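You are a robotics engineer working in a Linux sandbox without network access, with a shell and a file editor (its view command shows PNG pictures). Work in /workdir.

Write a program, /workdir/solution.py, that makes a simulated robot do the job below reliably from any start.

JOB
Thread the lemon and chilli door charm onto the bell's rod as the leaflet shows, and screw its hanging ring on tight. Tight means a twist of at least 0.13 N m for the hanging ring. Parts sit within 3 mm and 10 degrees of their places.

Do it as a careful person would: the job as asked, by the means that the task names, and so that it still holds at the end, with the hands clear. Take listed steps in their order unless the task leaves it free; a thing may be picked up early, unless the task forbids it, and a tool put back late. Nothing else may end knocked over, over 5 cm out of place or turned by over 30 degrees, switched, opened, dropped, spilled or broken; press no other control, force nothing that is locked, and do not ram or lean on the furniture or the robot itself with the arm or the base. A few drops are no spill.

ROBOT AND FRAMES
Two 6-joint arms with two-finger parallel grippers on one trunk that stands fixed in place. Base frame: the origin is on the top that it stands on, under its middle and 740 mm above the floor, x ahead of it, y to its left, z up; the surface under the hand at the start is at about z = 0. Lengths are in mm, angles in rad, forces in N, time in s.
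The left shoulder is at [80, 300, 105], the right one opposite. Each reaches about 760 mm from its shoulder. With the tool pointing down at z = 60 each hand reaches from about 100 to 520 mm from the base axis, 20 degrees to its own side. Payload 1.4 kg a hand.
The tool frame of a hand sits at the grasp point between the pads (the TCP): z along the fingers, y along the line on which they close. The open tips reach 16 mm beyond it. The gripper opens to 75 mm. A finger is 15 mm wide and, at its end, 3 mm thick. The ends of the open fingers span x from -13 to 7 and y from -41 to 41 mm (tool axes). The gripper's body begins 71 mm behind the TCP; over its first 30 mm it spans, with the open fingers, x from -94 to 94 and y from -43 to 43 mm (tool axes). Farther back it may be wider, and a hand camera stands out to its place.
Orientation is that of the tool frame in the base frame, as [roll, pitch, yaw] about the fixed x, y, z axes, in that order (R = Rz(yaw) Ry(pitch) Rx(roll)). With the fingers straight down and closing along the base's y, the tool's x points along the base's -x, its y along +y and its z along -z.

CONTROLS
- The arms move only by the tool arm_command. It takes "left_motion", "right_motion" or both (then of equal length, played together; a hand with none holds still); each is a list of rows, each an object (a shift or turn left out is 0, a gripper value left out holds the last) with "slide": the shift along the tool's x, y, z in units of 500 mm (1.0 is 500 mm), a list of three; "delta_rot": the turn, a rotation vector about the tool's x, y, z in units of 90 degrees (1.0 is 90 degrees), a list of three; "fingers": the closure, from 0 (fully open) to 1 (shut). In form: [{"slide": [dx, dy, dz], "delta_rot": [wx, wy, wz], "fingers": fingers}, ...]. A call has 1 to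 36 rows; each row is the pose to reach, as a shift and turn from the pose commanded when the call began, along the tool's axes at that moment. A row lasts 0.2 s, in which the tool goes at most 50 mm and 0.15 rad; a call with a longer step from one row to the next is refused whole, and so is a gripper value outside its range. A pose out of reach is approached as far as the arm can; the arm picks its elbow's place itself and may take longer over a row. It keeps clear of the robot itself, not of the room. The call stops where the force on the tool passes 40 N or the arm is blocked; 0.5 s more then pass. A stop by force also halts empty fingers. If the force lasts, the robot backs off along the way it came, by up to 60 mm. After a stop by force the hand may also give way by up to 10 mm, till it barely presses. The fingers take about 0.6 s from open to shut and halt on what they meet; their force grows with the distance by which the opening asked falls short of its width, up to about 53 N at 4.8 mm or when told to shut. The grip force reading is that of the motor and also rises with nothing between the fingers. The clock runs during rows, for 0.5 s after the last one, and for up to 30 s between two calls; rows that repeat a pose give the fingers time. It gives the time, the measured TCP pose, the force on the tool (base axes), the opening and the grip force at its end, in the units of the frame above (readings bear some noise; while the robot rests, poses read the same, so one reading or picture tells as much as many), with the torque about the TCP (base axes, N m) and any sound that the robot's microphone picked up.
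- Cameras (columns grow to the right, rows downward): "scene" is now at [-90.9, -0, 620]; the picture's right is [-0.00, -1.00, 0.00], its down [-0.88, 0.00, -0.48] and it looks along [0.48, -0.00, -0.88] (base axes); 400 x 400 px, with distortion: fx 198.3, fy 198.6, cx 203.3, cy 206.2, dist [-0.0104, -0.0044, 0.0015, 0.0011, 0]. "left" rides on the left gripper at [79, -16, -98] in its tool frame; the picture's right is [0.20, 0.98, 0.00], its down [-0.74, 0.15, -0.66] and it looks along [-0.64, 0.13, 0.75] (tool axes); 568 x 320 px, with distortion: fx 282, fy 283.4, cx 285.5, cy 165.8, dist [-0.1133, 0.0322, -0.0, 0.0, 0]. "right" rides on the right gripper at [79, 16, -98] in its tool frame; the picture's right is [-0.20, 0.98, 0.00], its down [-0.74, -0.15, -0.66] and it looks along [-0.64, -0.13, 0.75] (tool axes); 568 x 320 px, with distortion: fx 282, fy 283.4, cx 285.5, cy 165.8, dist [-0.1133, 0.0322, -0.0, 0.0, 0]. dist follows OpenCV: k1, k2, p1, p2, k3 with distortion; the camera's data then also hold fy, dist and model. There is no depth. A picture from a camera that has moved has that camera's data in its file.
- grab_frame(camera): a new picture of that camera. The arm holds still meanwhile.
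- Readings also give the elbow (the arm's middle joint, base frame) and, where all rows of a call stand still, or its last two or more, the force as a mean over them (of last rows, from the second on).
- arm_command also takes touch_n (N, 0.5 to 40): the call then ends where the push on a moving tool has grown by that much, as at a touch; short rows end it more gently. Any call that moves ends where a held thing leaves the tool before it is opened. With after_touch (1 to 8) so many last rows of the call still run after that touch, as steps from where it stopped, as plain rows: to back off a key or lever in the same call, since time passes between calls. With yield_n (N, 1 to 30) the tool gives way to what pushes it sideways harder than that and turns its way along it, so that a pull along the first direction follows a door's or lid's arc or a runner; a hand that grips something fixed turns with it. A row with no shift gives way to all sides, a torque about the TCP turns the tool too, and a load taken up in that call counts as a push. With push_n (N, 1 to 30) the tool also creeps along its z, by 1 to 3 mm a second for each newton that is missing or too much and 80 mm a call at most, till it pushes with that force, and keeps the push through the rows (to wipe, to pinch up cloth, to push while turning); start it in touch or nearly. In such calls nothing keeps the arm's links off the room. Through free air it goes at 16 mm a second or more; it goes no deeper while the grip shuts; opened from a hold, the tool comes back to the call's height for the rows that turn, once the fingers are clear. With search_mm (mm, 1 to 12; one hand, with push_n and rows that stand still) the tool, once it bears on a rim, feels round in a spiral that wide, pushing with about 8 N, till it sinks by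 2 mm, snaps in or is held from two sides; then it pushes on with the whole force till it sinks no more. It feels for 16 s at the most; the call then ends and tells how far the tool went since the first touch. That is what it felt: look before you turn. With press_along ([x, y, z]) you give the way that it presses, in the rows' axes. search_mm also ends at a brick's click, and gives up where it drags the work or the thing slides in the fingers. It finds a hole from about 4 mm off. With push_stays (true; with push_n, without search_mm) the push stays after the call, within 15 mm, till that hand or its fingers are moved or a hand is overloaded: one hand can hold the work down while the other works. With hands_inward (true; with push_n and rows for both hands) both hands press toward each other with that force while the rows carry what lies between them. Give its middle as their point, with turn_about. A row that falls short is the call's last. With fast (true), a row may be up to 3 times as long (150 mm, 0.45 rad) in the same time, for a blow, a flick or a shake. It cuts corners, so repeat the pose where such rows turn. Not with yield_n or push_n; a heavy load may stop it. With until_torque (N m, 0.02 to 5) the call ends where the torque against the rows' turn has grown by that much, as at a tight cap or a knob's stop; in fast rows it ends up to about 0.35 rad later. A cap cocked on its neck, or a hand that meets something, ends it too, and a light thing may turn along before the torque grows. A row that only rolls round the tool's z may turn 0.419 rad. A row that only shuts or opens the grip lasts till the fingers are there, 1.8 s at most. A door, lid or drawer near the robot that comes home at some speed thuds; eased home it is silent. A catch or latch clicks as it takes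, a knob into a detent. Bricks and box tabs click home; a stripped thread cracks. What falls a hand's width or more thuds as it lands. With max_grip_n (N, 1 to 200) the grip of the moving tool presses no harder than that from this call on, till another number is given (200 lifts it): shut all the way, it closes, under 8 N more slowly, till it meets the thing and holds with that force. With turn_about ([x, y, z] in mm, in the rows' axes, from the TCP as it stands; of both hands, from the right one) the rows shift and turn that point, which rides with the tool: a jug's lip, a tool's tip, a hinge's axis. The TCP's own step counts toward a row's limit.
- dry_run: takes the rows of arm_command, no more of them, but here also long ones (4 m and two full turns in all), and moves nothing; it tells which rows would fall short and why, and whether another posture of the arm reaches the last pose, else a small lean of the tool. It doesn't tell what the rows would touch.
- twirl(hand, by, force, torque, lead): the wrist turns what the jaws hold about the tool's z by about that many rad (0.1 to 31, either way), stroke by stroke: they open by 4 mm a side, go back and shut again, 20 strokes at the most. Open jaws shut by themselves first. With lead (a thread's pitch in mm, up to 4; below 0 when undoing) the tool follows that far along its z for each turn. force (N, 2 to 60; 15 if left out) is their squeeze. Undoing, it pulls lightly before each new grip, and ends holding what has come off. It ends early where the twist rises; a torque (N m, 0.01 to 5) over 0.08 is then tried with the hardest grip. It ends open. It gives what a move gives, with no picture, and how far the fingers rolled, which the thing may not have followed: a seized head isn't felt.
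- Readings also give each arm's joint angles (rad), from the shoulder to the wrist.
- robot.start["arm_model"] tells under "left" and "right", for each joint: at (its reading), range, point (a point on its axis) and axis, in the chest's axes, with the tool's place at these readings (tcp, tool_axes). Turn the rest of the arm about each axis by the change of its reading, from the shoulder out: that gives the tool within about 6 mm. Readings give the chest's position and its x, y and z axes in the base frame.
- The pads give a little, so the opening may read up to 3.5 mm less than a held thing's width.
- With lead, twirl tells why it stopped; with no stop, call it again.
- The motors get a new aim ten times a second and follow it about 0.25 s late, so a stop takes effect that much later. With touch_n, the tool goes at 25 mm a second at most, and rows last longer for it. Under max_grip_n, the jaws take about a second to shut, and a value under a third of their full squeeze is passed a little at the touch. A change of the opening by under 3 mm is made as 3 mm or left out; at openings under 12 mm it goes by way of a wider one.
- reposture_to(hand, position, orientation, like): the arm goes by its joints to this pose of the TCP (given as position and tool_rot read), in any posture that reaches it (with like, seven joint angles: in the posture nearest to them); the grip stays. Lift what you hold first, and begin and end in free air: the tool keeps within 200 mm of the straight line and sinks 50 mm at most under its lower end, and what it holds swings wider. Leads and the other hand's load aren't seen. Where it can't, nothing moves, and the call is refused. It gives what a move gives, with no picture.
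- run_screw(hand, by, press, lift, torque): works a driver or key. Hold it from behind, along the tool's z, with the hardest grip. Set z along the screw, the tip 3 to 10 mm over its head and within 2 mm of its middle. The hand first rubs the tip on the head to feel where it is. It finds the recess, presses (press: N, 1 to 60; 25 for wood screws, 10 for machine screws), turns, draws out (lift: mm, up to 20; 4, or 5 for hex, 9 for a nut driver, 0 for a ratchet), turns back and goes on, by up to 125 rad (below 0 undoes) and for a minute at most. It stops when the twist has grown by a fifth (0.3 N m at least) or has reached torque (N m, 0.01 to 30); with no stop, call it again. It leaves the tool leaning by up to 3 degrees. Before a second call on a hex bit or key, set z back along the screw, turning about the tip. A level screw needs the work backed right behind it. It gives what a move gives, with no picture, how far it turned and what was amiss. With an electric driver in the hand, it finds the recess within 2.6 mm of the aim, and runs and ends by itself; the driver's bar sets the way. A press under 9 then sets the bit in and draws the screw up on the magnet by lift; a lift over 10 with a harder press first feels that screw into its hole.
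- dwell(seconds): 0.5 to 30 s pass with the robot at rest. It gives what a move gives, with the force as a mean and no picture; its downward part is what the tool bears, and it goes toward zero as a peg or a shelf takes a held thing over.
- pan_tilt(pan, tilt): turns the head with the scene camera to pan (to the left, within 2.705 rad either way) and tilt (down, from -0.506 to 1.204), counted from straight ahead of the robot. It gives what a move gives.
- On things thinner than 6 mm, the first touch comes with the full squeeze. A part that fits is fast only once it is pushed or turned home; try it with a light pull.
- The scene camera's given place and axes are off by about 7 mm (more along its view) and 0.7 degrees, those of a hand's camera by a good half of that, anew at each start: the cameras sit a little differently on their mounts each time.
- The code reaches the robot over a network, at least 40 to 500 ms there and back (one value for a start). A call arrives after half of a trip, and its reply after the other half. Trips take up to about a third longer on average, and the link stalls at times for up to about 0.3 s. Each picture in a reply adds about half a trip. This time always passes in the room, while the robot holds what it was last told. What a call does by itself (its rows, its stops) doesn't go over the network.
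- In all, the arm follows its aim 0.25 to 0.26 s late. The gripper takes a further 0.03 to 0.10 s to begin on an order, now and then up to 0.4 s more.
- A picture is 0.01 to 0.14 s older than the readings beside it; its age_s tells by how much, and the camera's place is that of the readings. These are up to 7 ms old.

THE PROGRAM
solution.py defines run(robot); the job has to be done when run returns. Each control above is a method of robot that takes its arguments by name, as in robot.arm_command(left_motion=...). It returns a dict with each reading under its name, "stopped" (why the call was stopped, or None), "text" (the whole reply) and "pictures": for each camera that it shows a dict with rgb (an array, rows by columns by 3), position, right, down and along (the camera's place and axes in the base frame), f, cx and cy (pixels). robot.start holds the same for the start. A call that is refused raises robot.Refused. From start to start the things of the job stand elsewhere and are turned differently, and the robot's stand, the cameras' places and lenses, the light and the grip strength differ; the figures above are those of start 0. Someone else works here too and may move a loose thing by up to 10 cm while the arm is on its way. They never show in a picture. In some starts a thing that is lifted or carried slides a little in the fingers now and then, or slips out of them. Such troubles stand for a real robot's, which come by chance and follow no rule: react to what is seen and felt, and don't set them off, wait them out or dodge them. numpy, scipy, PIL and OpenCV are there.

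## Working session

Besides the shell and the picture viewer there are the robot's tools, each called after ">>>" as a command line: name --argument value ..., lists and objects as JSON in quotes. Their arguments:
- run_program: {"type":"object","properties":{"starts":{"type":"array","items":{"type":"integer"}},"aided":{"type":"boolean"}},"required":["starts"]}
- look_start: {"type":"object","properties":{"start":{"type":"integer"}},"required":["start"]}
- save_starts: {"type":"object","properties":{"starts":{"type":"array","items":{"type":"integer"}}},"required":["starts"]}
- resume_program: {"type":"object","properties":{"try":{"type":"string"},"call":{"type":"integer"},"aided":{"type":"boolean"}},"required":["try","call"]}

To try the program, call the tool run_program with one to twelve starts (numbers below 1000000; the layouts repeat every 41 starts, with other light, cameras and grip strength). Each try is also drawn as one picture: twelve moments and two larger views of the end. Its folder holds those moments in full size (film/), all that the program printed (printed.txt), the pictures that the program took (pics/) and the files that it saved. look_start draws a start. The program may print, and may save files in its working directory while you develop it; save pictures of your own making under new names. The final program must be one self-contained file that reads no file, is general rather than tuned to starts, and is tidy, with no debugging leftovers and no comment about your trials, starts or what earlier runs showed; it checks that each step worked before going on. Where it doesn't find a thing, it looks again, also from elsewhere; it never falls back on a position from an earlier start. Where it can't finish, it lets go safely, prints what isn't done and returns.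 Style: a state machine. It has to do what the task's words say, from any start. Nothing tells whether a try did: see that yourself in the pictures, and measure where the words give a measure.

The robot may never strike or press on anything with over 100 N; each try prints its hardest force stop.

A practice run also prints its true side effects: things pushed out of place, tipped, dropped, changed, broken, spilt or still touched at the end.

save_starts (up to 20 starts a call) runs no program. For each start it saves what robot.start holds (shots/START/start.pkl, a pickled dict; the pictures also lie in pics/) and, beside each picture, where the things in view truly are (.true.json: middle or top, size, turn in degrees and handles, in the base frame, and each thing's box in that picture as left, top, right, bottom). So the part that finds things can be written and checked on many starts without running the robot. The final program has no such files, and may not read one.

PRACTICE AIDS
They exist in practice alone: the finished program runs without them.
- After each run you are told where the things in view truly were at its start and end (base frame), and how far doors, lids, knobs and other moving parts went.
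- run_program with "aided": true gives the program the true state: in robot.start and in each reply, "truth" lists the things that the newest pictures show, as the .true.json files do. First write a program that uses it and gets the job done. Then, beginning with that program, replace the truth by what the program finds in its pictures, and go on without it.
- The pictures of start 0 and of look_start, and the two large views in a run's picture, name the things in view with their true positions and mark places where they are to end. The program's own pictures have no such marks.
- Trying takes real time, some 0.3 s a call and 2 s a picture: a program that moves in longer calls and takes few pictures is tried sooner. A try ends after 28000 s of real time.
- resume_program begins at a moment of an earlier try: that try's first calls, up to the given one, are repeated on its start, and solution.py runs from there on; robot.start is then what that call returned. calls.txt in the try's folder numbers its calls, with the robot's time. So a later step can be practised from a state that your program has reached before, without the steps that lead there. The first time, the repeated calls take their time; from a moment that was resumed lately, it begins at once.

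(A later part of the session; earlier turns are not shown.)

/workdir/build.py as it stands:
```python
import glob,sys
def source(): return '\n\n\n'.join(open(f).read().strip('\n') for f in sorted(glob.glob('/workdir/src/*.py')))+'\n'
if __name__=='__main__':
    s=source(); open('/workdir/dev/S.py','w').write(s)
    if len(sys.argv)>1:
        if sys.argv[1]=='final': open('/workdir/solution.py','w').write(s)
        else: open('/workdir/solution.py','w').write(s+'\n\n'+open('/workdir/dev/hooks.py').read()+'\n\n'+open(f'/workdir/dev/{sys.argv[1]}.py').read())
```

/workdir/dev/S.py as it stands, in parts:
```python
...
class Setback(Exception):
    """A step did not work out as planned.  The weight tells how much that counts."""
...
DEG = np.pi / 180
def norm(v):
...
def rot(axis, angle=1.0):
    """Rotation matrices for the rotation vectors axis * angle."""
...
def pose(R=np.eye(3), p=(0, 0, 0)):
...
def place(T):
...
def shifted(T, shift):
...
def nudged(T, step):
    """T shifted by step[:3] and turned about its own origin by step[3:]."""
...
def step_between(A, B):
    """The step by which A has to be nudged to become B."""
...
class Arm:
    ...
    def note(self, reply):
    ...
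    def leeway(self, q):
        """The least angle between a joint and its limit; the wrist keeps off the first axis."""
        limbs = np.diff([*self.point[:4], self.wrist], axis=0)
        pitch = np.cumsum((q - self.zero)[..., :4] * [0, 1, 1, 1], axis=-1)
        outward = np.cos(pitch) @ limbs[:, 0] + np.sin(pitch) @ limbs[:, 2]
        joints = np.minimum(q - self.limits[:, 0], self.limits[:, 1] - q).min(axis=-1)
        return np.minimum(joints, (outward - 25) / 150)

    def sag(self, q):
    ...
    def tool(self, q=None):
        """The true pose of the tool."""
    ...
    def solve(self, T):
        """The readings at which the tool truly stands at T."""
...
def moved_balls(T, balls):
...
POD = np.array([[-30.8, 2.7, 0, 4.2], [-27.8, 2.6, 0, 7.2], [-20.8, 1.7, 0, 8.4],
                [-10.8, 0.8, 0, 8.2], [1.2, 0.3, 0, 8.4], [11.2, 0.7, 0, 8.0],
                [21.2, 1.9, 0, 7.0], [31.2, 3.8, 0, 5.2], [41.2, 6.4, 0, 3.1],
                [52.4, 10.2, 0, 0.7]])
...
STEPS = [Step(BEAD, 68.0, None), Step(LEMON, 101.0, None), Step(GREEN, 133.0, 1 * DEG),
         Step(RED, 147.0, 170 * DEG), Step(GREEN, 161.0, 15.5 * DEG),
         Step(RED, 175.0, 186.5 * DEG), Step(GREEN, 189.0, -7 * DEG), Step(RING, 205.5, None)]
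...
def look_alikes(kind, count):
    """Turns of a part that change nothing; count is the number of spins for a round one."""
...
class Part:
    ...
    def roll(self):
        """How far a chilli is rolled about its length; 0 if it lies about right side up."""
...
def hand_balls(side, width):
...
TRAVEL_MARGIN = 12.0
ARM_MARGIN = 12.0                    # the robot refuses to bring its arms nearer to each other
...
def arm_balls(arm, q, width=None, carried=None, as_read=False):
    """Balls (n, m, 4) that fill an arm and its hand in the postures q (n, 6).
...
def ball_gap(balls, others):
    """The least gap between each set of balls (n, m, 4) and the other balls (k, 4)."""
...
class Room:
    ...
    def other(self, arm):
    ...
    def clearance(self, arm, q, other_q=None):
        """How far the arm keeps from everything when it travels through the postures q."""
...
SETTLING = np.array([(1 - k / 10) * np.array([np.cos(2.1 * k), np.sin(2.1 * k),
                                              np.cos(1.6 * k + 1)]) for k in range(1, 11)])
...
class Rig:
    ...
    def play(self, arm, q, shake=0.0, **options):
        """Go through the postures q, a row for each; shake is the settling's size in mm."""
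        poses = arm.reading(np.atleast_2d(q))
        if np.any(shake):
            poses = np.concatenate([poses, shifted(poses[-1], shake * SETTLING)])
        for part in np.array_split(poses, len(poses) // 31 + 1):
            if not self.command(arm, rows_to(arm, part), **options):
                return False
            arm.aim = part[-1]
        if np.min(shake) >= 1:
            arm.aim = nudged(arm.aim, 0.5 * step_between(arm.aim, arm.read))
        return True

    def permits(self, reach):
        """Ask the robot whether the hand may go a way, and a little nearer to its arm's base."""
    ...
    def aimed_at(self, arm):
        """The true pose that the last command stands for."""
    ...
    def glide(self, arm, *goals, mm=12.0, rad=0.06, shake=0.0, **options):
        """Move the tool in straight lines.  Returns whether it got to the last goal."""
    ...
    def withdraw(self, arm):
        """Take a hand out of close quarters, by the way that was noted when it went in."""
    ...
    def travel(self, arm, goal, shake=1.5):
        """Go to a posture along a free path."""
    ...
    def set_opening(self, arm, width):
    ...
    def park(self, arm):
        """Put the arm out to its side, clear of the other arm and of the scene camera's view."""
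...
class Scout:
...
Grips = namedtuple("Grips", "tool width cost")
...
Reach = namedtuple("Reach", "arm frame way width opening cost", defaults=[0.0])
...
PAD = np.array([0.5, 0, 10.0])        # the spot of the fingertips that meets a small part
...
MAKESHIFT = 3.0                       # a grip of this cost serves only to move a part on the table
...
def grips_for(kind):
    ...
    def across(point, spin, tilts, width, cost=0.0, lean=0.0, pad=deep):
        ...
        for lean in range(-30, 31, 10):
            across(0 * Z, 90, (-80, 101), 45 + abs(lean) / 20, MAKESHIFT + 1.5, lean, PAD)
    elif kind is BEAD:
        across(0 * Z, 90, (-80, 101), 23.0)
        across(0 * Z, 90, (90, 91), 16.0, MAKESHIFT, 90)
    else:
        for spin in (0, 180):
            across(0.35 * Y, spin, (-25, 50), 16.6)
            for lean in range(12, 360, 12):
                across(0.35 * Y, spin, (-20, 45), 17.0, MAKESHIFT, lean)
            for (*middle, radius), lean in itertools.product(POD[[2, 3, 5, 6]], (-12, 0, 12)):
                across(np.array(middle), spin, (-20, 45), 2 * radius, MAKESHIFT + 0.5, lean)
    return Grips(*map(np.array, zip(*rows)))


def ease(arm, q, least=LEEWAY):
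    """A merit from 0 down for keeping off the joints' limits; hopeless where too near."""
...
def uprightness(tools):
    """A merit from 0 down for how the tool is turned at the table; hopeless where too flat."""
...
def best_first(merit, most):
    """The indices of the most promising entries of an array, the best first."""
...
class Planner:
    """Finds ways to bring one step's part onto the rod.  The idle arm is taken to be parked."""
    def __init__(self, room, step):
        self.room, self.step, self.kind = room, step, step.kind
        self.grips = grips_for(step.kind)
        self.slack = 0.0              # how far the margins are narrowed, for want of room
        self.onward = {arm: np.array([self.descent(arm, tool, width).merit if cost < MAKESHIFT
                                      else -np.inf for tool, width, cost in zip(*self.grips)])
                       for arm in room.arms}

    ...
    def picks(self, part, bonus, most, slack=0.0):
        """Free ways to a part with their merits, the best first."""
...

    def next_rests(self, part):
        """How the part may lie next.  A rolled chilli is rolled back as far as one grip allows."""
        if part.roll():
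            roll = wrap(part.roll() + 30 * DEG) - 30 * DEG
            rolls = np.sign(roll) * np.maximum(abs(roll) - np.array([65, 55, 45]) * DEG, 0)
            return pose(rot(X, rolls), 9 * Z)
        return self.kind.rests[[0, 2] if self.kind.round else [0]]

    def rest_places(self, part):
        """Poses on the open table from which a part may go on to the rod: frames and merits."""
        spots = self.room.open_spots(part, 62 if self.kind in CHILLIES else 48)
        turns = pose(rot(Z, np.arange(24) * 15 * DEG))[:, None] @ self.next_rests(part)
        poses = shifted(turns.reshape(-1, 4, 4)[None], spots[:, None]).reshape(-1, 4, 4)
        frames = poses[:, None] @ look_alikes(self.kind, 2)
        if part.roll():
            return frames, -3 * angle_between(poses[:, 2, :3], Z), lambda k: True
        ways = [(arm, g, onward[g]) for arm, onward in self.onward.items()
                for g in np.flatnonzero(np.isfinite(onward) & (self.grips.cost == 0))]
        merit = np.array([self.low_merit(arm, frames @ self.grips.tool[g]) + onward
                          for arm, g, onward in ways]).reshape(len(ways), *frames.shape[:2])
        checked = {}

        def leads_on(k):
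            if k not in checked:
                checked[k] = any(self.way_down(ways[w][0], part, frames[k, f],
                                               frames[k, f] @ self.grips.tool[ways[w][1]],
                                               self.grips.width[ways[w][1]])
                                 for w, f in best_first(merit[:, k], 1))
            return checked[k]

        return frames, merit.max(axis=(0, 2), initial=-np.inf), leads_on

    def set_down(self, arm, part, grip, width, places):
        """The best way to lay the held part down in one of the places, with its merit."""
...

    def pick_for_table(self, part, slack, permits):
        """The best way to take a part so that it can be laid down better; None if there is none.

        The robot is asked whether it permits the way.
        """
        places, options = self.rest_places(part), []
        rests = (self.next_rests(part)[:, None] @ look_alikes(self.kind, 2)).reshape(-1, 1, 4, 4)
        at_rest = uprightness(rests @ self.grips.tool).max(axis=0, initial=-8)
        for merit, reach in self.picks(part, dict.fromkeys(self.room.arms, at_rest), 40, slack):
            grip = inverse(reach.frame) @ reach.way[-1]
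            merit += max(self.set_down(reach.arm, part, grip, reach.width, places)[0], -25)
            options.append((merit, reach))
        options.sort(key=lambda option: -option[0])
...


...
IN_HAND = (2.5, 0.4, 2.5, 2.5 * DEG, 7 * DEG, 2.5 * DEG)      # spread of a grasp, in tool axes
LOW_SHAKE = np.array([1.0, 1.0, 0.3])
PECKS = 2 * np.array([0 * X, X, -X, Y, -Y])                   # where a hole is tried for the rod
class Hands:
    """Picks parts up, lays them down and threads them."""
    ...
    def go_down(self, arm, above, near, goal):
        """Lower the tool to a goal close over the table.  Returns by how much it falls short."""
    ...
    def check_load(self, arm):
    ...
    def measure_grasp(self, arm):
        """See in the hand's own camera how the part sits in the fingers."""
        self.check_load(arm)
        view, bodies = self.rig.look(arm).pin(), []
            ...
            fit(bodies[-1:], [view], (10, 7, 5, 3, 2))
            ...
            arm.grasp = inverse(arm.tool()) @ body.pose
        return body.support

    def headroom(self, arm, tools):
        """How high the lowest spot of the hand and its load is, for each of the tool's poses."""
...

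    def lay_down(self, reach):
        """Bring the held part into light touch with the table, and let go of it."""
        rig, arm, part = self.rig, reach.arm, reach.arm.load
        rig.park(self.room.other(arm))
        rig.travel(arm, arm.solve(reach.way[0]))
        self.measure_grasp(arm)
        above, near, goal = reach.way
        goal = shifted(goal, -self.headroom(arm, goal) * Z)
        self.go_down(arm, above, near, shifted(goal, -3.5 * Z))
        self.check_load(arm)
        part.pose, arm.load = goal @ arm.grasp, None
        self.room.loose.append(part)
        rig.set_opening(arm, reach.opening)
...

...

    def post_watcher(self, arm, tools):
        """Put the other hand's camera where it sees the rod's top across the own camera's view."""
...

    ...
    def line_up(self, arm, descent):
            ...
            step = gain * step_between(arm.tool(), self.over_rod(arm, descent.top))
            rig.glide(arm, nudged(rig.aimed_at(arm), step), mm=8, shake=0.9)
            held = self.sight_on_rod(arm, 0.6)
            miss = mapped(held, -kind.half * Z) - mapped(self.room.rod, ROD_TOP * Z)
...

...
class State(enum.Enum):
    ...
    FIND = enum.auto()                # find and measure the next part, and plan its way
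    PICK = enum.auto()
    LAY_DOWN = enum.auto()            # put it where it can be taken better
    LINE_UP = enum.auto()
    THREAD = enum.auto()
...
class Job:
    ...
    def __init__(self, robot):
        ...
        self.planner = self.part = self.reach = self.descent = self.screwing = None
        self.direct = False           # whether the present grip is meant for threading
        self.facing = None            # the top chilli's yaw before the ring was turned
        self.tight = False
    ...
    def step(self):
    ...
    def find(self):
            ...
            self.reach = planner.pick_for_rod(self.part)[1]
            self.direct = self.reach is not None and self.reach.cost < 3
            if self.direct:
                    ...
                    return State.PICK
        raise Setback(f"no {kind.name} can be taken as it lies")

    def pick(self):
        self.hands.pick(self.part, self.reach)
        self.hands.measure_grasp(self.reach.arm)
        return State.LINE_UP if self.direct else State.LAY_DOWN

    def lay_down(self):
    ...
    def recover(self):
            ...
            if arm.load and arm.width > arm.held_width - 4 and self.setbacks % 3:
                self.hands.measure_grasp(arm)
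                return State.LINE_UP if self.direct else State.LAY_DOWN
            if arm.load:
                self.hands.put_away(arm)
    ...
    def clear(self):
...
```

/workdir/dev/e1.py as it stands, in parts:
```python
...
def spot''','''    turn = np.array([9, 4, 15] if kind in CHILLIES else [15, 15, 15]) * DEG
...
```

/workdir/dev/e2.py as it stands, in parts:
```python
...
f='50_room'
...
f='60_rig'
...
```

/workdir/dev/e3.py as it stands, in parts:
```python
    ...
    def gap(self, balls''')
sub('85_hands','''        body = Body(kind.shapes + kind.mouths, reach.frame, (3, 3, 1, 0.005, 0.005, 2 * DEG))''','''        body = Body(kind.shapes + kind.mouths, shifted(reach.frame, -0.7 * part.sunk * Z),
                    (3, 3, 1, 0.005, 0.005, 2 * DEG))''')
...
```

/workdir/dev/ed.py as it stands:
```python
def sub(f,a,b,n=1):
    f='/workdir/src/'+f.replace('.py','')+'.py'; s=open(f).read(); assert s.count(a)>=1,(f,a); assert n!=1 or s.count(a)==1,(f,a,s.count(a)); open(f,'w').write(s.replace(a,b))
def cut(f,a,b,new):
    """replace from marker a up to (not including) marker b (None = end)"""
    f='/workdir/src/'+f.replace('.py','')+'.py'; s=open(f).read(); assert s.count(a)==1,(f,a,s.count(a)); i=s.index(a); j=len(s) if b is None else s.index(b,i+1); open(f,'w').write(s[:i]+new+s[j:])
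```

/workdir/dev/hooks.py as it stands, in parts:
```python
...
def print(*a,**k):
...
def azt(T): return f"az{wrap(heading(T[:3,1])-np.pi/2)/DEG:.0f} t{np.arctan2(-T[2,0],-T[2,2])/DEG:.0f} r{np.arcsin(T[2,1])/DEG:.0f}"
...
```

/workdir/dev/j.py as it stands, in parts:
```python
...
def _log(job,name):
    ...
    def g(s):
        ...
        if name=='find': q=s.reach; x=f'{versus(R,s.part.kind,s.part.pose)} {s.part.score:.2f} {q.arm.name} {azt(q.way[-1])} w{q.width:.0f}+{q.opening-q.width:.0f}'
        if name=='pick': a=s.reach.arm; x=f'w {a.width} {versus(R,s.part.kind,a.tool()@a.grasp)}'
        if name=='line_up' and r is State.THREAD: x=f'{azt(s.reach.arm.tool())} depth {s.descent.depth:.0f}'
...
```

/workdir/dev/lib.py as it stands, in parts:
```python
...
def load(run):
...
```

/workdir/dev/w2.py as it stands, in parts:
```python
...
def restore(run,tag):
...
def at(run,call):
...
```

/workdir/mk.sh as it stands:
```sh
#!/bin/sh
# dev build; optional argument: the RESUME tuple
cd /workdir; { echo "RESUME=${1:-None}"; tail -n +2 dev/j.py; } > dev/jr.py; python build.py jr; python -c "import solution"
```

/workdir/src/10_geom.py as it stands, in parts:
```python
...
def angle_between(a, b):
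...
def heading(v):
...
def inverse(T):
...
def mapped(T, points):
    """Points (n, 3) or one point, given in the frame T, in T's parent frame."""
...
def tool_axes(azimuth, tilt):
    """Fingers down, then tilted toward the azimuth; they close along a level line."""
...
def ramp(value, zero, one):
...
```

```bash
cd /workdir/dev && python - <<'E'
from ed import *
sub('20_arm','''        """The least angle between a joint and its limit; the wrist keeps off the first axis."""
''','''        """The least angle between a joint and its limit, as it reads and as it truly stands.

        The wrist also keeps off the first axis.
        """
''')
sub('20_arm','''        joints = np.minimum(q - self.limits[:, 0], self.limits[:, 1] - q).min(axis=-1)
        return np.minimum(joints, (outward - 25) / 150)
''','''        low, high = self.limits.T - [np.minimum(self.offset, 0), np.maximum(self.offset, 0)]
        return np.minimum(np.minimum(q - low, high - q).min(axis=-1), (outward - 25) / 150)
''')
sub('80_plan','''            for lean in range(12, 360, 12):
                across(0.35 * Y, spin, (-20, 45), 17.0, MAKESHIFT, lean)
''','''            # One that lies upside down is best taken aslant, to be rolled over from there.
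            for lean in range(12, 360, 12):
                across(0.35 * Y, spin, (-20, 45), 17.0, MAKESHIFT + 2 * (160 < lean < 200), lean)
''')
sub('85_hands','''        """Bring the held part into light touch with the table, and let go of it."""
''','''        """Bring the held part into light touch with the table, and let go of it.

        A chilli on its side stops just short, as the touch would roll it in the fingers.
        """
''')
sub('85_hands','''        self.go_down(arm, above, near, shifted(goal, -3.5 * Z))
        self.check_load(arm)
        part.pose, arm.load = goal @ arm.grasp, None
''','''        part.pose = goal @ arm.grasp
        self.go_down(arm, above, near, shifted(goal, (2 if part.roll() else -3.5) * Z))
        self.check_load(arm)
        arm.load = None
''')
sub('85_hands','''        """See in the hand's own camera how the part sits in the fingers."""
''','''        """See in the hand's own camera how the part sits in the fingers; False if it can't."""
''')
sub('85_hands','''        return body.support

''','''        return body.support > 0.5

''')
sub('85_hands','''            rig.glide(arm, nudged(rig.aimed_at(arm), step), mm=8, shake=0.9)
''','''            arrived = rig.glide(arm, nudged(rig.aimed_at(arm), step), mm=8, shake=0.9)
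            if not arrived or norm(place(arm.aim - arm.read)) > MOST_LAG:
                raise Setback(f"the {arm.name} hand is held back over the rod")
''')
sub('85_hands','''LOW_SHAKE =''','''MOST_LAG = 8.0                                                # of a free hand behind its command
LOW_SHAKE =''')
sub('85_hands','''                return False
            if arm.tool()[2, 3] < goal[2, 3] + 4:
                return True
''','''                return False
            lag = place(arm.tool() - goal)
            if norm(lag[:2]) > MOST_LAG:
                raise Setback(f"the {arm.name} hand strays from its way down the rod")
            if lag[2] < 4:
                return True
''')
sub('90_job','''    PICK = enum.auto()
''','''    PICK = enum.auto()
    CHECK_GRASP = enum.auto()         # see how it sits in the fingers
''')
sub('90_job','''        self.hands.measure_grasp(self.reach.arm)
        return State.LINE_UP if self.direct else State.LAY_DOWN
''','''        return State.CHECK_GRASP

    def check_grasp(self):
        """A part that doesn't show well is taken anew; failing that, both cameras try for it."""
        fit_for_rod = self.hands.measure_grasp(self.reach.arm) or self.setbacks > 12
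        return State.LINE_UP if self.direct and fit_for_rod else State.LAY_DOWN
''')
sub('90_job','''                self.hands.measure_grasp(arm)
                return State.LINE_UP if self.direct else State.LAY_DOWN
''','''                return State.CHECK_GRASP
''')
E
cat > t25.py <<'E'
# lag (commanded - read) during line-up and threading, replayed from the logs
from w2 import *
import os,re
from multiprocessing import Pool
def one(run):
    try:
        tags=sorted(int(re.findall(r'state_(\d+)',f)[0]) for f in glob.glob(f'/workdir/runs/{run}/state_*')); rig=restore(run,tags[0])
        L=pickle.load(open(f'/workdir/runs/{run}/log.pkl','rb')); Ls=open(f'/workdir/runs/{run}/dev.txt').read()
    except Exception as e: return []
    lag={}
    for a in rig.arms: a.note(L['start']); a.aim=a.read
    for i,(n,k,x) in enumerate(L['log'],1):
        if n!='arm_command': continue
        a=rig.arms['right_motion' in k]; R=k[a.name+'_motion']; r=R[-1]; a.note(x)
        a.aim=a.aim@pose(rot(np.array(r.get('delta_rot',[0,0,0.]))*np.pi/2),np.array(r.get('slide',[0,0,0.]))*500)
        if x['stopped'] or [k for k in x if 'out of reach' in k]: a.aim=a.read
        elif len(R)>=10:
            d=(np.array(R[-10]['slide'])-R[-1]['slide'])*500
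            if abs(norm(d)-1.5*norm(SETTLING[0]))<1e-3: a.aim=nudged(a.aim,.5*step_between(a.aim,a.read))
        lag[i]=place(a.read-a.aim)
    out=[]
    for a,b in re.findall(r'#(\d+) line_up \[.*depth.*\n(?:   HEARD.*\n)* *\d+ #(\d+) thread ',Ls):
        a,b=int(a),int(b); out.append((round(float(max(norm(lag[i][:2]) for i in range(a+1,b))),1),round(float(norm(lag[a-2])),1),run,a))
    return out
runs=sorted(os.path.basename(p) for r in('038','041','042') for p in glob.glob(f'/workdir/runs/{r}_start*'))
with Pool(4) as p: D=sorted(sum(p.map(one,runs),[]))
print(len(D)); print(D[-8:]); print(sorted(D,key=lambda d:d[1])[-6:])
E
cd .. && ./mk.sh && cd dev && python t25.py
```

```text
285
[(2.5, 4.5, '041_start278', 100), (2.6, 1.1, '041_start268', 186), (2.7, 2.2, '042_start318', 162), (2.7, 2.3, '042_start325', 137), (3.4, 0.5, '038_start257', 325), (4.3, 0.2, '038_start257', 308), (12.6, 4.3, '038_start251', 92), (25.4, 1.1, '042_start324', 263)]
[(1.9, 3.2, '041_start278', 214), (2.0, 3.3, '038_start258', 95), (0.7, 3.4, '042_start315', 406), (1.0, 3.4, '038_start248', 391), (12.6, 4.3, '038_start251', 92), (2.5, 4.5, '041_start278', 100)]
```

```bash
cd /workdir/dev && python lg.py 038_start251 90 98 | cut -c1-220; cat > x.py <<'E'
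def _find(s=job,f=job.find):
    r=f()
    return State.DONE if not s.part.roll() else r
job.find=_find
E
cd .. && ls runs/042_start324/state_* | tr '\n' ' ' | sed 's/runs.042_start324.//g' && ./mk.sh "('042_start324',305,305)"
```

```text
90 left 11 f  d [-1.8 -0.4  0.2] p [241.8, 97.1, 233.0] w 42.7 g 21.8 F [-1.0, 0.2, -2.3] T [0.05, 0.01, -0.01]  
91 grab_frame {'camera': 'left'}
92 grab_frame {'camera': 'right'}
93 left 5 f  d [14.3  0.1  7.2] p [241.7, 96.3, 219.3] w 42.7 g 21.5 F [1.5, 0.1, 2.7] T [0.11, 0.1, -0.04]  
94 left 16 f  d [57.   0.2 29. ] p [248.7, 84.2, 186.2] w 42.7 g 21.8 F [-3.2, 0.5, 1.3] T [0.0, 0.04, 0.08]  
95 left 15 f  d [53.5  0.1 27.2] p [243.9, 92.3, 100.4] w 42.7 g 21.9 F [-1.4, -0.2, 0.9] T [-0.09, 0.02, -0.01]  
96 left 1 f 0.256 d [0 0 0] p [244.5, 93.0, 98.9] w 55.8 g 0.0 F [0.0, -0.2, -0.5] T [-0.01, 0.02, 0.0]  
97 left 18 f  d [-124.7   -0.3  -63.5] p [243.8, 95.2, 237.1] w 55.8 g 0.0 F [-0.2, 1.9, -2.0] T [-0.02, -0.02, -0.06]  
98 right 25 f  d [ 274.5 -233.4 -353.3] p [221.6, -493.0, 172.9] w 75.0 g 0.0 F [-0.1, 0.1, 0.0] T [-0.04, 0.0, -0.06]  
state_101.pkl state_109.pkl state_136.pkl state_140.pkl state_167.pkl state_175.pkl state_202.pkl state_208.pkl state_291.pkl state_305.pkl state_312.pkl state_333.pkl state_339.pkl state_35.pkl state_353.pkl state_358.pkl state_371.pkl state_376.pkl state_390.pkl state_395.pkl state_409.pkl state_415.pkl state_42.pkl state_429.pkl state_435.pkl state_448.pkl state_454.pkl state_468.pkl state_473.pkl state_503.pkl state_513.pkl state_527.pkl state_531.pkl state_556.pkl state_561.pkl state_592.pkl state_69.pkl state_73.pkl state_810.pkl state_822.pkl 
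```

>>> resume_program --try "042_start324" --call 305 --aided true

```text
start 324: the program ran to its end; ended at 1930 s after 445 calls; force stops 0; side effects: none; picture: runs/043_start324/film.png
truly, at the start (base frame, mm): coal bead middle [387.0, 91.0, 10.0], turned 177.0 degrees; resin lemon middle [299.0, 128.0, 35.0], turned -94.0 degrees; resin chilli middle [165.0, -212.0, 7.0], turned 103.0 degrees; resin chilli middle [371.0, -209.0, 11.0], turned -95.0 degrees; resin chilli middle [246.0, -228.0, 11.0], turned -73.0 degrees; resin chilli middle [328.0, -209.0, 11.0], turned -86.0 degrees; resin chilli middle [410.0, -211.0, 11.0], turned 94.0 degrees; hanging ring middle [309.0, 267.0, 16.0], turned -4.0 degrees; chilli tray middle [326.0, -210.0, 6.0], turned -90.0 degrees; lemon board middle [305.0, 193.0, 12.0], turned -74.0 degrees; charm leaflet middle [591.0, -49.0, 133.0], turned -94.0 degrees; bell rod middle [286.0, -10.0, 114.0], turned -90.0 degrees; threading block middle [286.0, -10.0, 14.0], turned -90.0 degrees
truly, at the end (base frame, mm): coal bead middle [286.0, -9.0, 68.0], turned -126.0 degrees; resin lemon middle [287.0, -10.0, 101.0], turned 165.0 degrees; resin chilli middle [165.0, -212.0, 7.0], turned 103.0 degrees; resin chilli middle [143.0, -71.0, 7.0], turned 27.0 degrees; resin chilli middle [290.0, -13.0, 161.0], turned -76.0 degrees; resin chilli middle [285.0, -6.0, 147.0], turned 82.0 degrees; resin chilli middle [288.0, -14.0, 133.0], turned -89.0 degrees; hanging ring middle [309.0, 267.0, 16.0], turned -4.0 degrees; chilli tray middle [326.0, -210.0, 6.0], turned -90.0 degrees; lemon board middle [305.0, 193.0, 12.0], turned -74.0 degrees
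calls 445 t 1930.2 real 990 cpu 102
```

```bash
cd /workdir && cut -c1-170 runs/043_start324/dev.txt | head -70; cd dev; cat > t24.py <<'E'
from w2 import *
import sys
run=sys.argv[1]
rig,_=at('042_start324',291); L=load(run); a=rig.arms[1]
for i in range(1,min(len(L['log']),int(sys.argv[2]))):
    n,k,x=L['log'][i-1]
    if n=='arm_command' and 'right_motion' in k:
        a.note(x); C=[t for t in x.get('truth',[]) if t['name']=='resin chilli' and t['centre'][2]<100 and t['centre'][1]>-150]
        T=a.tool()
        if C and (a.width<19 or globals().get('W',30)<19): print(i,len(k['right_motion']),'w',a.width,'tcp',place(T).round(),'lean',round(np.arcsin(T[2,1])/DEG),[(c['centre'],c['tilt']) for c in C])
        W=a.width
E
python t24.py 043_start324 130
```

```text
  785 #312 find [12s cpu 3] red c [143. -75.   8.] err [2.4 1.6 0.6] tilt 178/180 yaw -1 0.90 right az-16 t-1 r-22 w17+5
  806 #319 pick [21s cpu 0] w 18.2 red c [140. -80.  65.] err [-0.5 -0.9  0.7] tilt 178/180 yaw -1
  806 #320 check_grasp [0s cpu 0] 
  820 #325 lay_down [14s cpu 0] 
  832 #330 find [12s cpu 3] red c [142. -73.   8.] err [-0.3 -0.2  0.5] tilt 180/180 yaw -1 0.92 right az29 t0 r-12 w17+16
  854 #337 pick [22s cpu 0] w 16.1 red c [137. -67.  64.] err [ 1.1 -0.6 -2.2] tilt 180/166 yaw -2
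  854 #338 check_grasp [0s cpu 0] 
  868 #343 lay_down [14s cpu 0] 
  879 #348 find [11s cpu 4] red c [142. -77.   8.] err [-1.4 -2.1  0.6] tilt 178/180 yaw -1 0.92 right az26 t-1 r-23 w17+5
  900 #355 pick [21s cpu 0] w 18.2 red c [144. -76.  64.] err [0.8 0.1 0.3] tilt 179/179 yaw 0
  900 #356 check_grasp [0s cpu 0] 
  916 #362 lay_down [17s cpu 0] 
  926 #368 find [10s cpu 2] red c [139. -79.   8.] err [1.4 1.1 0.9] tilt 178/180 yaw -1 0.91 right az133 t11 r-14 w17+10
  950 #376 pick [24s cpu 0] w 16.1 red c [140. -92.  67.] err [ 3.5  1.5 -1.4] tilt 178/166 yaw -1
  950 #377 check_grasp [0s cpu 0] 
  965 #382 lay_down [15s cpu 0] 
  975 #387 find [10s cpu 3] red c [145. -78.   8.] err [ 0.4 -0.3  0.6] tilt 178/180 yaw -1 0.92 right az69 t-0 r-14 w17+16
  998 #395 pick [23s cpu 0] w 16.1 red c [135. -73.  65.] err [ 1.8  1.3 -2. ] tilt 178/163 yaw -2
  998 #396 check_grasp [0s cpu 0] 
 1014 #401 lay_down [15s cpu 0] 
 1028 #407 find [14s cpu 5] red c [144. -77.   8.] err [ 0.2 -0.2  0.6] tilt 177/180 yaw -1 0.88 right az180 t10 r21 w17+5
 1040 #411 pick FAILED r w23.1 F[-0.1 -0.7  0.8] q[ 1.44  0.26  1.9   1.24  1.45 -1.73] 
PICK: the right hand was stopped on its way down
 1042 #412 recover [2s cpu 0] 
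 1053 #417 find [10s cpu 4] red c [146. -75.   8.] err [2.2 1.8 0.7] tilt 177/180 yaw -1 0.91 right az180 t10 r21 w17+5
 1077 #425 pick [24s cpu 0] w 15.9 red c [156. -47.  68.] err [-0.1  2.   2.6] tilt 166/154 yaw -1
 1077 #426 check_grasp [0s cpu 0] 
 1095 #432 lay_down [17s cpu 0] 
 1107 #437 find [12s cpu 3] red c [142. -84.   8.] err [ 0.7 -0.3  0.6] tilt 175/180 yaw -1 0.89 right az46 t10 r17 w17+6
 1130 #445 pick [23s cpu 0] w 16.1 red c [ 143. -102.   66.] err [ 1.4 -0.5  0.2] tilt 175/164 yaw -0
 1130 #446 check_grasp [0s cpu 0] 
 1144 #451 lay_down [14s cpu 0] 
 1155 #456 find [11s cpu 3] red c [141. -85.   8.] err [ 0.8 -1.4  0.6] tilt 177/180 yaw -1 0.90 right az32 t-0 r15 w17+16
 1178 #463 pick [23s cpu 0] w 16.4 red c [147. -97.  69.] err [-0.3 -0.6 -1.5] tilt 177/162 yaw 1
 1178 #464 check_grasp [0s cpu 0] 
 1192 #469 lay_down [14s cpu 0] 
 1204 #474 find [12s cpu 2] red c [143. -89.   8.] err [ 0.2 -1.8  0.7] tilt 175/180 yaw -1 0.88 right az48 t11 r16 w17+6
 1224 #481 pick [20s cpu 0] w 15.9 red c [ 145. -106.   67.] err [ 0.6 -0.5  0.8] tilt 175/165 yaw -1
 1224 #482 check_grasp [0s cpu 0] 
 1238 #487 lay_down [14s cpu 0] 
 1250 #492 find [12s cpu 4] red c [141. -86.   8.] err [ 0.4 -0.5  0.7] tilt 176/180 yaw -1 0.88 right az31 t1 r16 w17+10
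 1272 #499 pick [23s cpu 0] w 16.4 red c [146. -98.  67.] err [ 0.7 -0.3 -2.6] tilt 177/163 yaw 2
 1272 #500 check_grasp [0s cpu 0] 
 1286 #505 lay_down [14s cpu 0] 
 1297 #510 find [11s cpu 2] red c [140. -87.   8.] err [ 1.1 -1.7  0.7] tilt 172/180 yaw -1 0.89 right az47 t10 r20 w17+5
 1317 #517 pick [20s cpu 0] w 17.9 red c [ 144. -106.   66.] err [-0.3 -1.2  0.3] tilt 172/179 yaw -2
 1317 #518 check_grasp [0s cpu 0] 
 1332 #523 lay_down [14s cpu 0] 
 1343 #528 find [11s cpu 3] red c [137. -79.   9.] err [ 0.5 -0.2  1. ] tilt 138/135 yaw -1 0.92 right az31 t2 r18 w17+16
 1366 #536 pick [23s cpu 0] w 17.7 red c [143. -94.  68.] err [ 1.6 -0.2  0.1] tilt 138/141 yaw 0
 1366 #537 check_grasp [0s cpu 0] 
 1384 #543 lay_down [18s cpu 0] 
 1398 #549 find [13s cpu 3] red c [145. -68.   8.] err [1.8 1.4 1.3] tilt 147/180 yaw -1 0.85 right az164 t2 r15 w17+16
 1421 #557 pick [23s cpu 0] w 17.7 red c [149. -55.  69.] err [ 2.3 -0.4  0.6] tilt 147/179 yaw -2
 1421 #558 check_grasp [0s cpu 0] 
 1436 #563 lay_down [16s cpu 0] 
 1452 #569 find [16s cpu 5] red c [144. -80.   8.] err [ 1.8 -0.   0.6] tilt 179/180 yaw -1 0.91 right az138 t1 r24 w17+5
 1477 #577 pick [25s cpu 0] w 18.2 red c [142. -78.  65.] err [-0.4 -0.2  1.5] tilt 180/180 yaw -1
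 1477 #578 check_grasp [0s cpu 0] 
 1492 #583 lay_down [14s cpu 0] 
 1504 #588 find [12s cpu 3] red c [141. -83.   8.] err [0.3 0.1 0.7] tilt 177/180 yaw -1 0.91 right az62 t1 r15 w17+16
 1526 #595 pick [22s cpu 0] w 16.4 red c [151. -92.  68.] err [-1.1 -1.6 -1.9] tilt 177/164 yaw 1
 1526 #596 check_grasp [0s cpu 0] 
 1539 #601 lay_down [13s cpu 0] 
 1550 #606 find [11s cpu 3] red c [139. -83.   8.] err [1.3 0.5 0.7] tilt 175/180 yaw -1 0.89 right az68 t1 r17 w17+10
 1571 #613 pick [22s cpu 0] w 17.7 red c [151. -93.  66.] err [-1.3 -1.7  0.5] tilt 174/179 yaw -2
 1571 #614 check_grasp [0s cpu 0] 
 1585 #619 lay_down [13s cpu 0] 
 1597 #624 find [12s cpu 4] red c [142. -88.   8.] err [-0.3 -1.6  0.6] tilt 176/180 yaw -1 0.87 right az30 t0 r16 w17+10
 1616 #631 pick [20s cpu 0] w 17.7 red c [148. -99.  67.] err [ 1.  -0.4  0. ] tilt 176/179 yaw -2
13 1 w 18.2 tcp [138. -71.  22.] lean -22 [([140.0, -79.0, 7.0], 180)]
14 9 w 18.2 tcp [139. -72.  80.] lean -22 [([140.0, -79.0, 64.0], 180)]
16 24 w 18.2 tcp [ 152. -105.   85.] lean 24 [([152.0, -99.0, 70.0], 134)]
18 19 w 18.2 tcp [144. -85.  25.] lean 24 [([145.0, -80.0, 10.0], 134)]
19 1 w 33.3 tcp [144. -85.  25.] lean 24 [([142.0, -73.0, 7.0], 180)]
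31 1 w 16.1 tcp [138. -69.  21.] lean -12 [([142.0, -72.0, 9.0], 167)]
32 9 w 16.1 tcp [133. -63.  79.] lean -12 [([136.0, -66.0, 66.0], 166)]
34 20 w 16.1 tcp [ 158. -116.   84.] lean 33 [([158.0, -111.0, 73.0], 148)]
36 19 w 16.1 tcp [145. -86.  25.] lean 33 [([146.0, -81.0, 14.0], 147)]
37 1 w 23.1 tcp [146. -86.  25.] lean 33 [([143.0, -75.0, 7.0], 180)]
49 1 w 18.2 tcp [137. -70.  22.] lean -22 [([143.0, -76.0, 7.0], 180)]
50 9 w 18.2 tcp [138. -70.  80.] lean -23 [([143.0, -76.0, 64.0], 179)]
52 17 w 15.9 tcp [185. -47. 118.] lean 10 [([184.0, -45.0, 97.0], 176)]
53 16 w 15.9 tcp [161. -63.  85.] lean 23 [([155.0, -65.0, 66.0], 163)]
55 19 w 15.9 tcp [145. -75.  27.] lean 23 [([141.0, -78.0, 8.0], 163)]
56 1 w 33.0 tcp [145. -74.  27.] lean 23 [([138.0, -80.0, 7.0], 180)]
70 1 w 16.1 tcp [140. -84.  22.] lean -14 [([139.0, -79.0, 9.0], 166)]
71 10 w 16.1 tcp [139. -99.  81.] lean -14 [([136.0, -94.0, 68.0], 166)]
73 25 w 16.1 tcp [140. -80.  94.] lean 0 [([142.0, -76.0, 80.0], 179)]
75 20 w 16.1 tcp [140. -80.  23.] lean 0 [([143.0, -76.0, 9.0], 179)]
76 1 w 32.0 tcp [140. -80.  23.] lean 0 [([145.0, -78.0, 7.0], 180)]
89 1 w 16.1 tcp [140. -76.  21.] lean -13 [([144.0, -77.0, 9.0], 163)]
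90 9 w 16.1 tcp [129. -73.  80.] lean -13 [([133.0, -74.0, 67.0], 163)]
92 27 w 16.1 tcp [ 139. -117.   83.] lean 32 [([139.0, -112.0, 72.0], 149)]
94 20 w 16.1 tcp [141. -87.  22.] lean 32 [([144.0, -82.0, 10.0], 148)]
95 1 w 23.1 tcp [142. -84.  24.] lean 33 [([144.0, -77.0, 7.0], 180)]
119 1 w 17.4 tcp [140. -67.  24.] lean 20 [([144.0, -75.0, 8.0], 175)]
120 10 w 15.9 tcp [149. -40.  82.] lean 20 [([156.0, -49.0, 65.0], 154)]
123 19 w 15.9 tcp [133. -75.  86.] lean -24 [([134.0, -81.0, 66.0], 156)]
125 18 w 15.9 tcp [134. -74.  28.] lean -24 [([136.0, -80.0, 8.0], 156)]
126 1 w 32.8 tcp [134. -74.  28.] lean -25 [([141.0, -84.0, 7.0], 180)]
```

```bash
cd /workdir/dev && grep -n "roll()" ../src/*.py; grep -n -A8 "def tool_axes" ../src/10_geom.py; python - <<'E'
from ed import *
cut('80_plan','''            # One that lies upside down is best''','''    return Grips(*map''','''            for spot, leans in zip(POD[2:7], [range(0, 360, 12), (-12, 0, 12)] * 3):
                for lean in leans:
                    across(spot[:3], spin, (-20, 45), 2 * spot[3], MAKESHIFT + abs(spot[0]) / 30,
                           lean)
''')
cut('80_plan','''    def next_rests(self, part):''','''    def rest_places''','')
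sub('80_plan','''        self.grips = grips_for(step.kind)
''','''        self.grips = grips_for(step.kind)
        self.rests = step.kind.rests[[0, 2] if step.kind.round else [0]]    # for laying it down
''')
sub('80_plan','''[:, None] @ self.next_rests(part)
''','''[:, None] @ self.rests
''')
sub('80_plan','''        if part.roll():
            return frames, -3 * angle_between(poses[:, 2, :3], Z), lambda k: True
''','')
cut('80_plan','''    def pick_for_table(self''',None,'''    def picks_for_table(self, part, slack):
        """Ways to take a part so that it can be laid down better, the best first."""
        places, options = self.rest_places(part), []
        rests = (self.rests[:, None] @ look_alikes(self.kind, 2)).reshape(-1, 1, 4, 4)
        at_rest = uprightness(rests @ self.grips.tool).max(axis=0, initial=-8)
        for merit, reach in self.picks(part, dict.fromkeys(self.room.arms, at_rest), 40, slack):
            grip = inverse(reach.frame) @ reach.way[-1]
            merit += max(self.set_down(reach.arm, part, grip, reach.width, places)[0], -25)
            options.append((merit, reach))
        return sorted(options, key=lambda option: -option[0])

    def picks_for_passing(self, part, slack):
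        """Ways to take a chilli, best by its thick end, so that the other hand has room."""
        by_end = -8 * ramp(mapped(self.grips.tool, PAD)[:, 0], -20, 0)
        return self.picks(part, dict.fromkeys(self.room.arms, by_end), 40, slack)

    def passing(self, giver, rng, count=3000):
        """How the other hand takes a held chilli right side up.

        Returns the giver's way, from where it holds the chilli out, and the taker's reach.
        """
        room, grips, taker = self.room, self.grips, self.room.other(giver)
        hands = moved_balls(giver.grasp @ grips.tool, hand_balls(taker.side, giver.width))
        useful = np.flatnonzero((uprightness(grips.tool) > -0.5)
                                & (ball_gap(hands, hand_balls(giver.side, giver.width)) > 14))
        spots = rng.uniform([100, -150, 100], [420, 150, 330], (count, 3))
        aside, tilt, roll = rng.uniform([-1, 0.6, -2], [1, 2, 2], (count, 3)).T
        offers = pose(tool_axes(heading(spots - giver.point[0]) + aside, tilt) @ rot(Z, roll), spots)
        back = pose(p=np.outer([0, -30, -60], Z))
        given = offers[:, None] @ back
        taken = ((offers @ giver.grasp)[:, None] @ grips.tool[useful])[:, :, None] @ back
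        q_given, q_taken = giver.solve(given), taker.solve(taken)
        merit = ease(giver, q_given).min(axis=-1) - spots[:, 2] / 100
        for k, g in best_first(merit[:, None] + ease(taker, q_taken).min(axis=-1), 600):
            width = grips.width[useful[g]]
            apart = ball_gap(arm_balls(taker, q_taken[k, g], width, as_read=True),
                             arm_balls(giver, q_given[k], giver.width, as_read=True)[0])
            if (apart.min() > ARM_MARGIN + 6
                    and room.clearance(giver, q_given[k], taker.parked).min() > TRAVEL_MARGIN
                    and room.clearance(taker, q_taken[k, g], giver.parked).min() > TRAVEL_MARGIN):
                return given[k], Reach(taker, offers[k] @ giver.grasp, taken[k, g, ::-1], width,
                                       width + 24)
        raise Setback(f"the {self.kind.name} can't be passed to the other hand")
''')
sub('85_hands','''        """Bring the held part into light touch with the table, and let go of it.

        A chilli on its side stops just short, as the touch would roll it in the fingers.
        """
''','''        """Bring the held part into light touch with the table, and let go of it."""
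''')
sub('85_hands','''        part.pose = goal @ arm.grasp
        self.go_down(arm, above, near, shifted(goal, (2 if part.roll() else -3.5) * Z))
        self.check_load(arm)
        arm.load = None
''','''        self.go_down(arm, above, near, shifted(goal, -3.5 * Z))
        self.check_load(arm)
        part.pose, arm.load = goal @ arm.grasp, None
''')
sub('85_hands','''    def post_watcher(self''','''    def pass_over(self, way, reach):
        """One hand holds its part out, the other takes it, and the first backs off on its way."""
        rig, taker, giver = self.rig, reach.arm, self.room.other(reach.arm)
        rig.park(taker)
        rig.travel(giver, giver.solve(way[0]))
        rig.set_opening(taker, reach.opening)
        rig.travel(taker, taker.solve(reach.way[0]))
        self.check_load(giver)
        taker.way_out = [reach.way[0]]
        if not rig.glide(taker, reach.way[-1], mm=6, shake=0.9):
            raise Setback(f"the {taker.name} hand was stopped on its way to the other")
        rig.grip(taker)
        if abs(taker.width - reach.width) > 4:
            rig.set_opening(taker, reach.opening)
            raise Setback(f"the fingers did not close on the {giver.load.kind.name}")
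        rig.set_opening(giver, reach.opening)
        taker.load, giver.load, giver.way_out = giver.load, None, [way[-1]]
        taker.grasp, taker.held_width = inverse(reach.way[-1]) @ reach.frame, taker.width
        rig.withdraw(giver)
        rig.withdraw(taker)

    def post_watcher(self''')
sub('90_job','''    LAY_DOWN = enum.auto() ''','''    PASS_OVER = enum.auto()           # give a chilli that lay rolled over to the other hand
    LAY_DOWN = enum.auto() ''')
sub('90_job','''        self.direct = False           # whether the present grip is meant for threading
''','''        self.purpose = None           # the state for which the present grip is meant
''')
cut('90_job','''            self.direct = self.reach is not None''','''        raise Setback(f"no {kind.name} can be taken''','''            if self.reach and self.reach.cost < 3:
                self.purpose = State.LINE_UP
                return State.PICK
            self.purpose, picks = ((State.PASS_OVER, planner.picks_for_passing) if self.part.roll()
                                   else (State.LAY_DOWN, planner.picks_for_table))
            for slack in self.SLACKS:
                for _, self.reach in picks(self.part, slack):
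                    if self.rig.permits(self.reach):
                        return State.PICK
''')
cut('90_job','''        """A part that doesn't show well''','''    def lay_down''','''        """A part that doesn't show well is taken anew; failing that, both cameras try for it."""
        shows = self.hands.measure_grasp(self.reach.arm)
        if self.purpose is State.LINE_UP and not shows and self.setbacks < 12:
            return State.LAY_DOWN
        return self.purpose

    def pass_over(self):
        way, reach = self.planner.passing(self.reach.arm, self.rig.rng)
        try:
            self.hands.pass_over(way, reach)
        finally:
            if reach.arm.load:
                self.reach, self.purpose = reach, State.LAY_DOWN
        return State.CHECK_GRASP

''')
E
sed -i "s/if name=='pick': a=s.reach.arm/if name in('check_grasp','pass_over'): a=s.reach.arm/" j.py
cat >> hooks.py <<'E'
_hb=Hands.held_body; HB=[]
def held_body(s,*a): HB.append(_hb(s,*a)); return HB[-1]
Hands.held_body=held_body
_mg=Hands.measure_grasp
def measure_grasp(s,arm):
    HB.clear(); r=_mg(s,arm); m=max(b.support for b in HB)
    if m<.62: print('   grasp support',arm.load.kind.name,round(m,2))
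    return r
Hands.measure_grasp=measure_grasp
E
cd ..; ./mk.sh "('042_start324',305,305)"; cd dev; cat > t26.py <<'E'
from w2 import *
import time
rig=restore('042_start324',312); room=rig.room
part=[p for p in room.loose if p.kind is RED][0]; pl=Planner(room,STEPS[5]); P0=part.pose.copy()
for roll in (180,135,90,68,45,-45,-68,-90,-135):
  for yaw in (0,180):
    part.pose=pose(rot(Z,(yaw+30)*DEG)@rot(X,roll*DEG),[300,-380*(1 if yaw else -1),8]); t=time.time()
    o=pl.picks_for_passing(part,0); r=o[0][1]; a=r.arm; a.load=part; a.grasp=inverse(r.way[-1])@r.frame; a.width=16.3; t1=time.time()-t
    try:
        way,re_=pl.passing(a,rig.rng); s=f'at {place(way[0]).round()} taker grip {mapped(inverse(re_.frame)@re_.way[-1],PAD).round()} {azt(inverse(re_.frame)@re_.way[-1])} q {a.solve(way[0]).round(1)} {re_.arm.solve(re_.way[-1]).round(1)}'
    except Setback as e: s=str(e)
    print(roll,a.name,azt(r.way[-1]),mapped(inverse(a.grasp),PAD).round(),s,round(t1,1),round(time.time()-t,1)); a.load=None; a.width=75
E
python t26.py
```

```text
../src/75_parts.py:148:    if part.kind in CHILLIES and not part.roll():
../src/75_parts.py:292:                rolled = part.pose @ pose(rot(X, -part.roll()) @ axes(kind.rests))
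../src/80_plan.py:231:        if part.roll():
../src/80_plan.py:232:            roll = wrap(part.roll() + 30 * DEG) - 30 * DEG
../src/80_plan.py:243:        if part.roll():
../src/85_hands.py:105:        self.go_down(arm, above, near, shifted(goal, (2 if part.roll() else -3.5) * Z))
108:def tool_axes(azimuth, tilt):
109-    """Fingers down, then tilted toward the azimuth; they close along a level line."""
110-    return rot(Z, azimuth) @ rot(-Y, tilt) @ np.diag([-1.0, 1.0, -1.0])
111-
112-
113-def grid(*ranges):
114-    """All combinations of the ranges' values, as one flat array for each range."""
115-    return [values.ravel() for values in np.meshgrid(*ranges, indexing="ij")]
116-
180 left az30 t-10 r-0 [-21.   2.  -0.] the red chilli can't be passed to the other hand 1.1 1.3
180 right az30 t20 r-0 [-21.   2.  -0.] at [229.  28. 319.] taker grip [21.  2.  0.] az0 t30 r0 q [ 0.9 -0.5  2.6 -1.1  0.8 -1.2] [ 0.5 -0.5  2.1  0.3  0.8  1.4] 0.9 2.2
135 left az30 t-10 r3 [-21.   2.  -0.] the red chilli can't be passed to the other hand 1.3 1.5
135 right az30 t20 r-3 [-21.   2.  -0.] at [376. -15. 215.] taker grip [21.  2. -0.] az-180 t20 r0 q [ 0.5 -0.3  2.3 -0.4  1.1  0.7] [ 0.5 -0.1  2.5 -0.8  1.   0.9] 1.1 2.2
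90 left az30 t-0 r6 [-21.   2.   0.] the red chilli can't be passed to the other hand 0.9 1.0
90 right az30 t-10 r-6 [-21.   2.  -0.] at [260.  99. 193.] taker grip [11.  1.  0.] az0 t-0 r-0 q [0.9 0.2 1.6 0.5 0.8 0.4] [ 1.4 -0.6  2.3  0.9  2.1 -1.7] 0.9 2.6
68 left az30 t-10 r-4 [-21.   2.   0.] the red chilli can't be passed to the other hand 0.9 1.0
68 right az30 t-10 r4 [-21.   2.  -0.] at [206. 100. 158.] taker grip [11.  1.  0.] az0 t0 r-0 q [1.  0.3 1.4 0.9 1.  0.4] [ 1.6 -0.5  2.3  1.   2.1 -1.2] 0.9 2.1
45 left az30 t-20 r-3 [-21.   2.  -0.] the red chilli can't be passed to the other hand 0.9 1.1
45 right az30 t-20 r3 [-21.   2.   0.] at [351. -41. 223.] taker grip [21.  2.  0.] az0 t-20 r0 q [ 1.1 -0.3  2.7 -0.9  2.5  1.8] [0.7 0.  1.6 0.9 1.7 1.9] 0.9 1.9
-45 left az30 t-0 r3 [-21.   1.   1.] the red chilli can't be passed to the other hand 1.0 1.1
-45 right az30 t-0 r-3 [-21.   1.   1.] the red chilli can't be passed to the other hand 0.9 1.2
-68 left az30 t-0 r4 [-21.  -0.   1.] the red chilli can't be passed to the other hand 0.9 1.1
-68 right az30 t-0 r-4 [-21.  -0.   1.] at [233.  99. 125.] taker grip [11.  1. -0.] az0 t0 r0 q [ 1.3  0.   1.9  0.5  1.4 -1.9] [ 0.4 -0.1  2.   0.9  1.   0.4] 1.0 1.9
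-90 left az30 t-0 r-6 [-21.  -1.   0.] the red chilli can't be passed to the other hand 1.7 1.9
-90 right az30 t10 r6 [-21.  -1.   0.] at [ 265. -100.  163.] taker grip [21.  2.  0.] az0 t20 r-0 q [ 1.1 -0.7  2.4  0.6  1.8 -1.4] [0.8 0.5 1.2 0.9 0.9 0.3] 1.2 2.8
-135 left az30 t-0 r-3 [-21.   1.  -1.] the red chilli can't be passed to the other hand 1.3 1.4
-135 right az30 t-0 r3 [-21.   1.  -1.] at [364. -31. 176.] taker grip [21.  2. -0.] az0 t30 r0 q [ 0.5 -0.3  2.5 -0.4  0.8 -1.3] [0.5 0.5 1.3 0.9 0.8 0.9] 0.9 2.2
```

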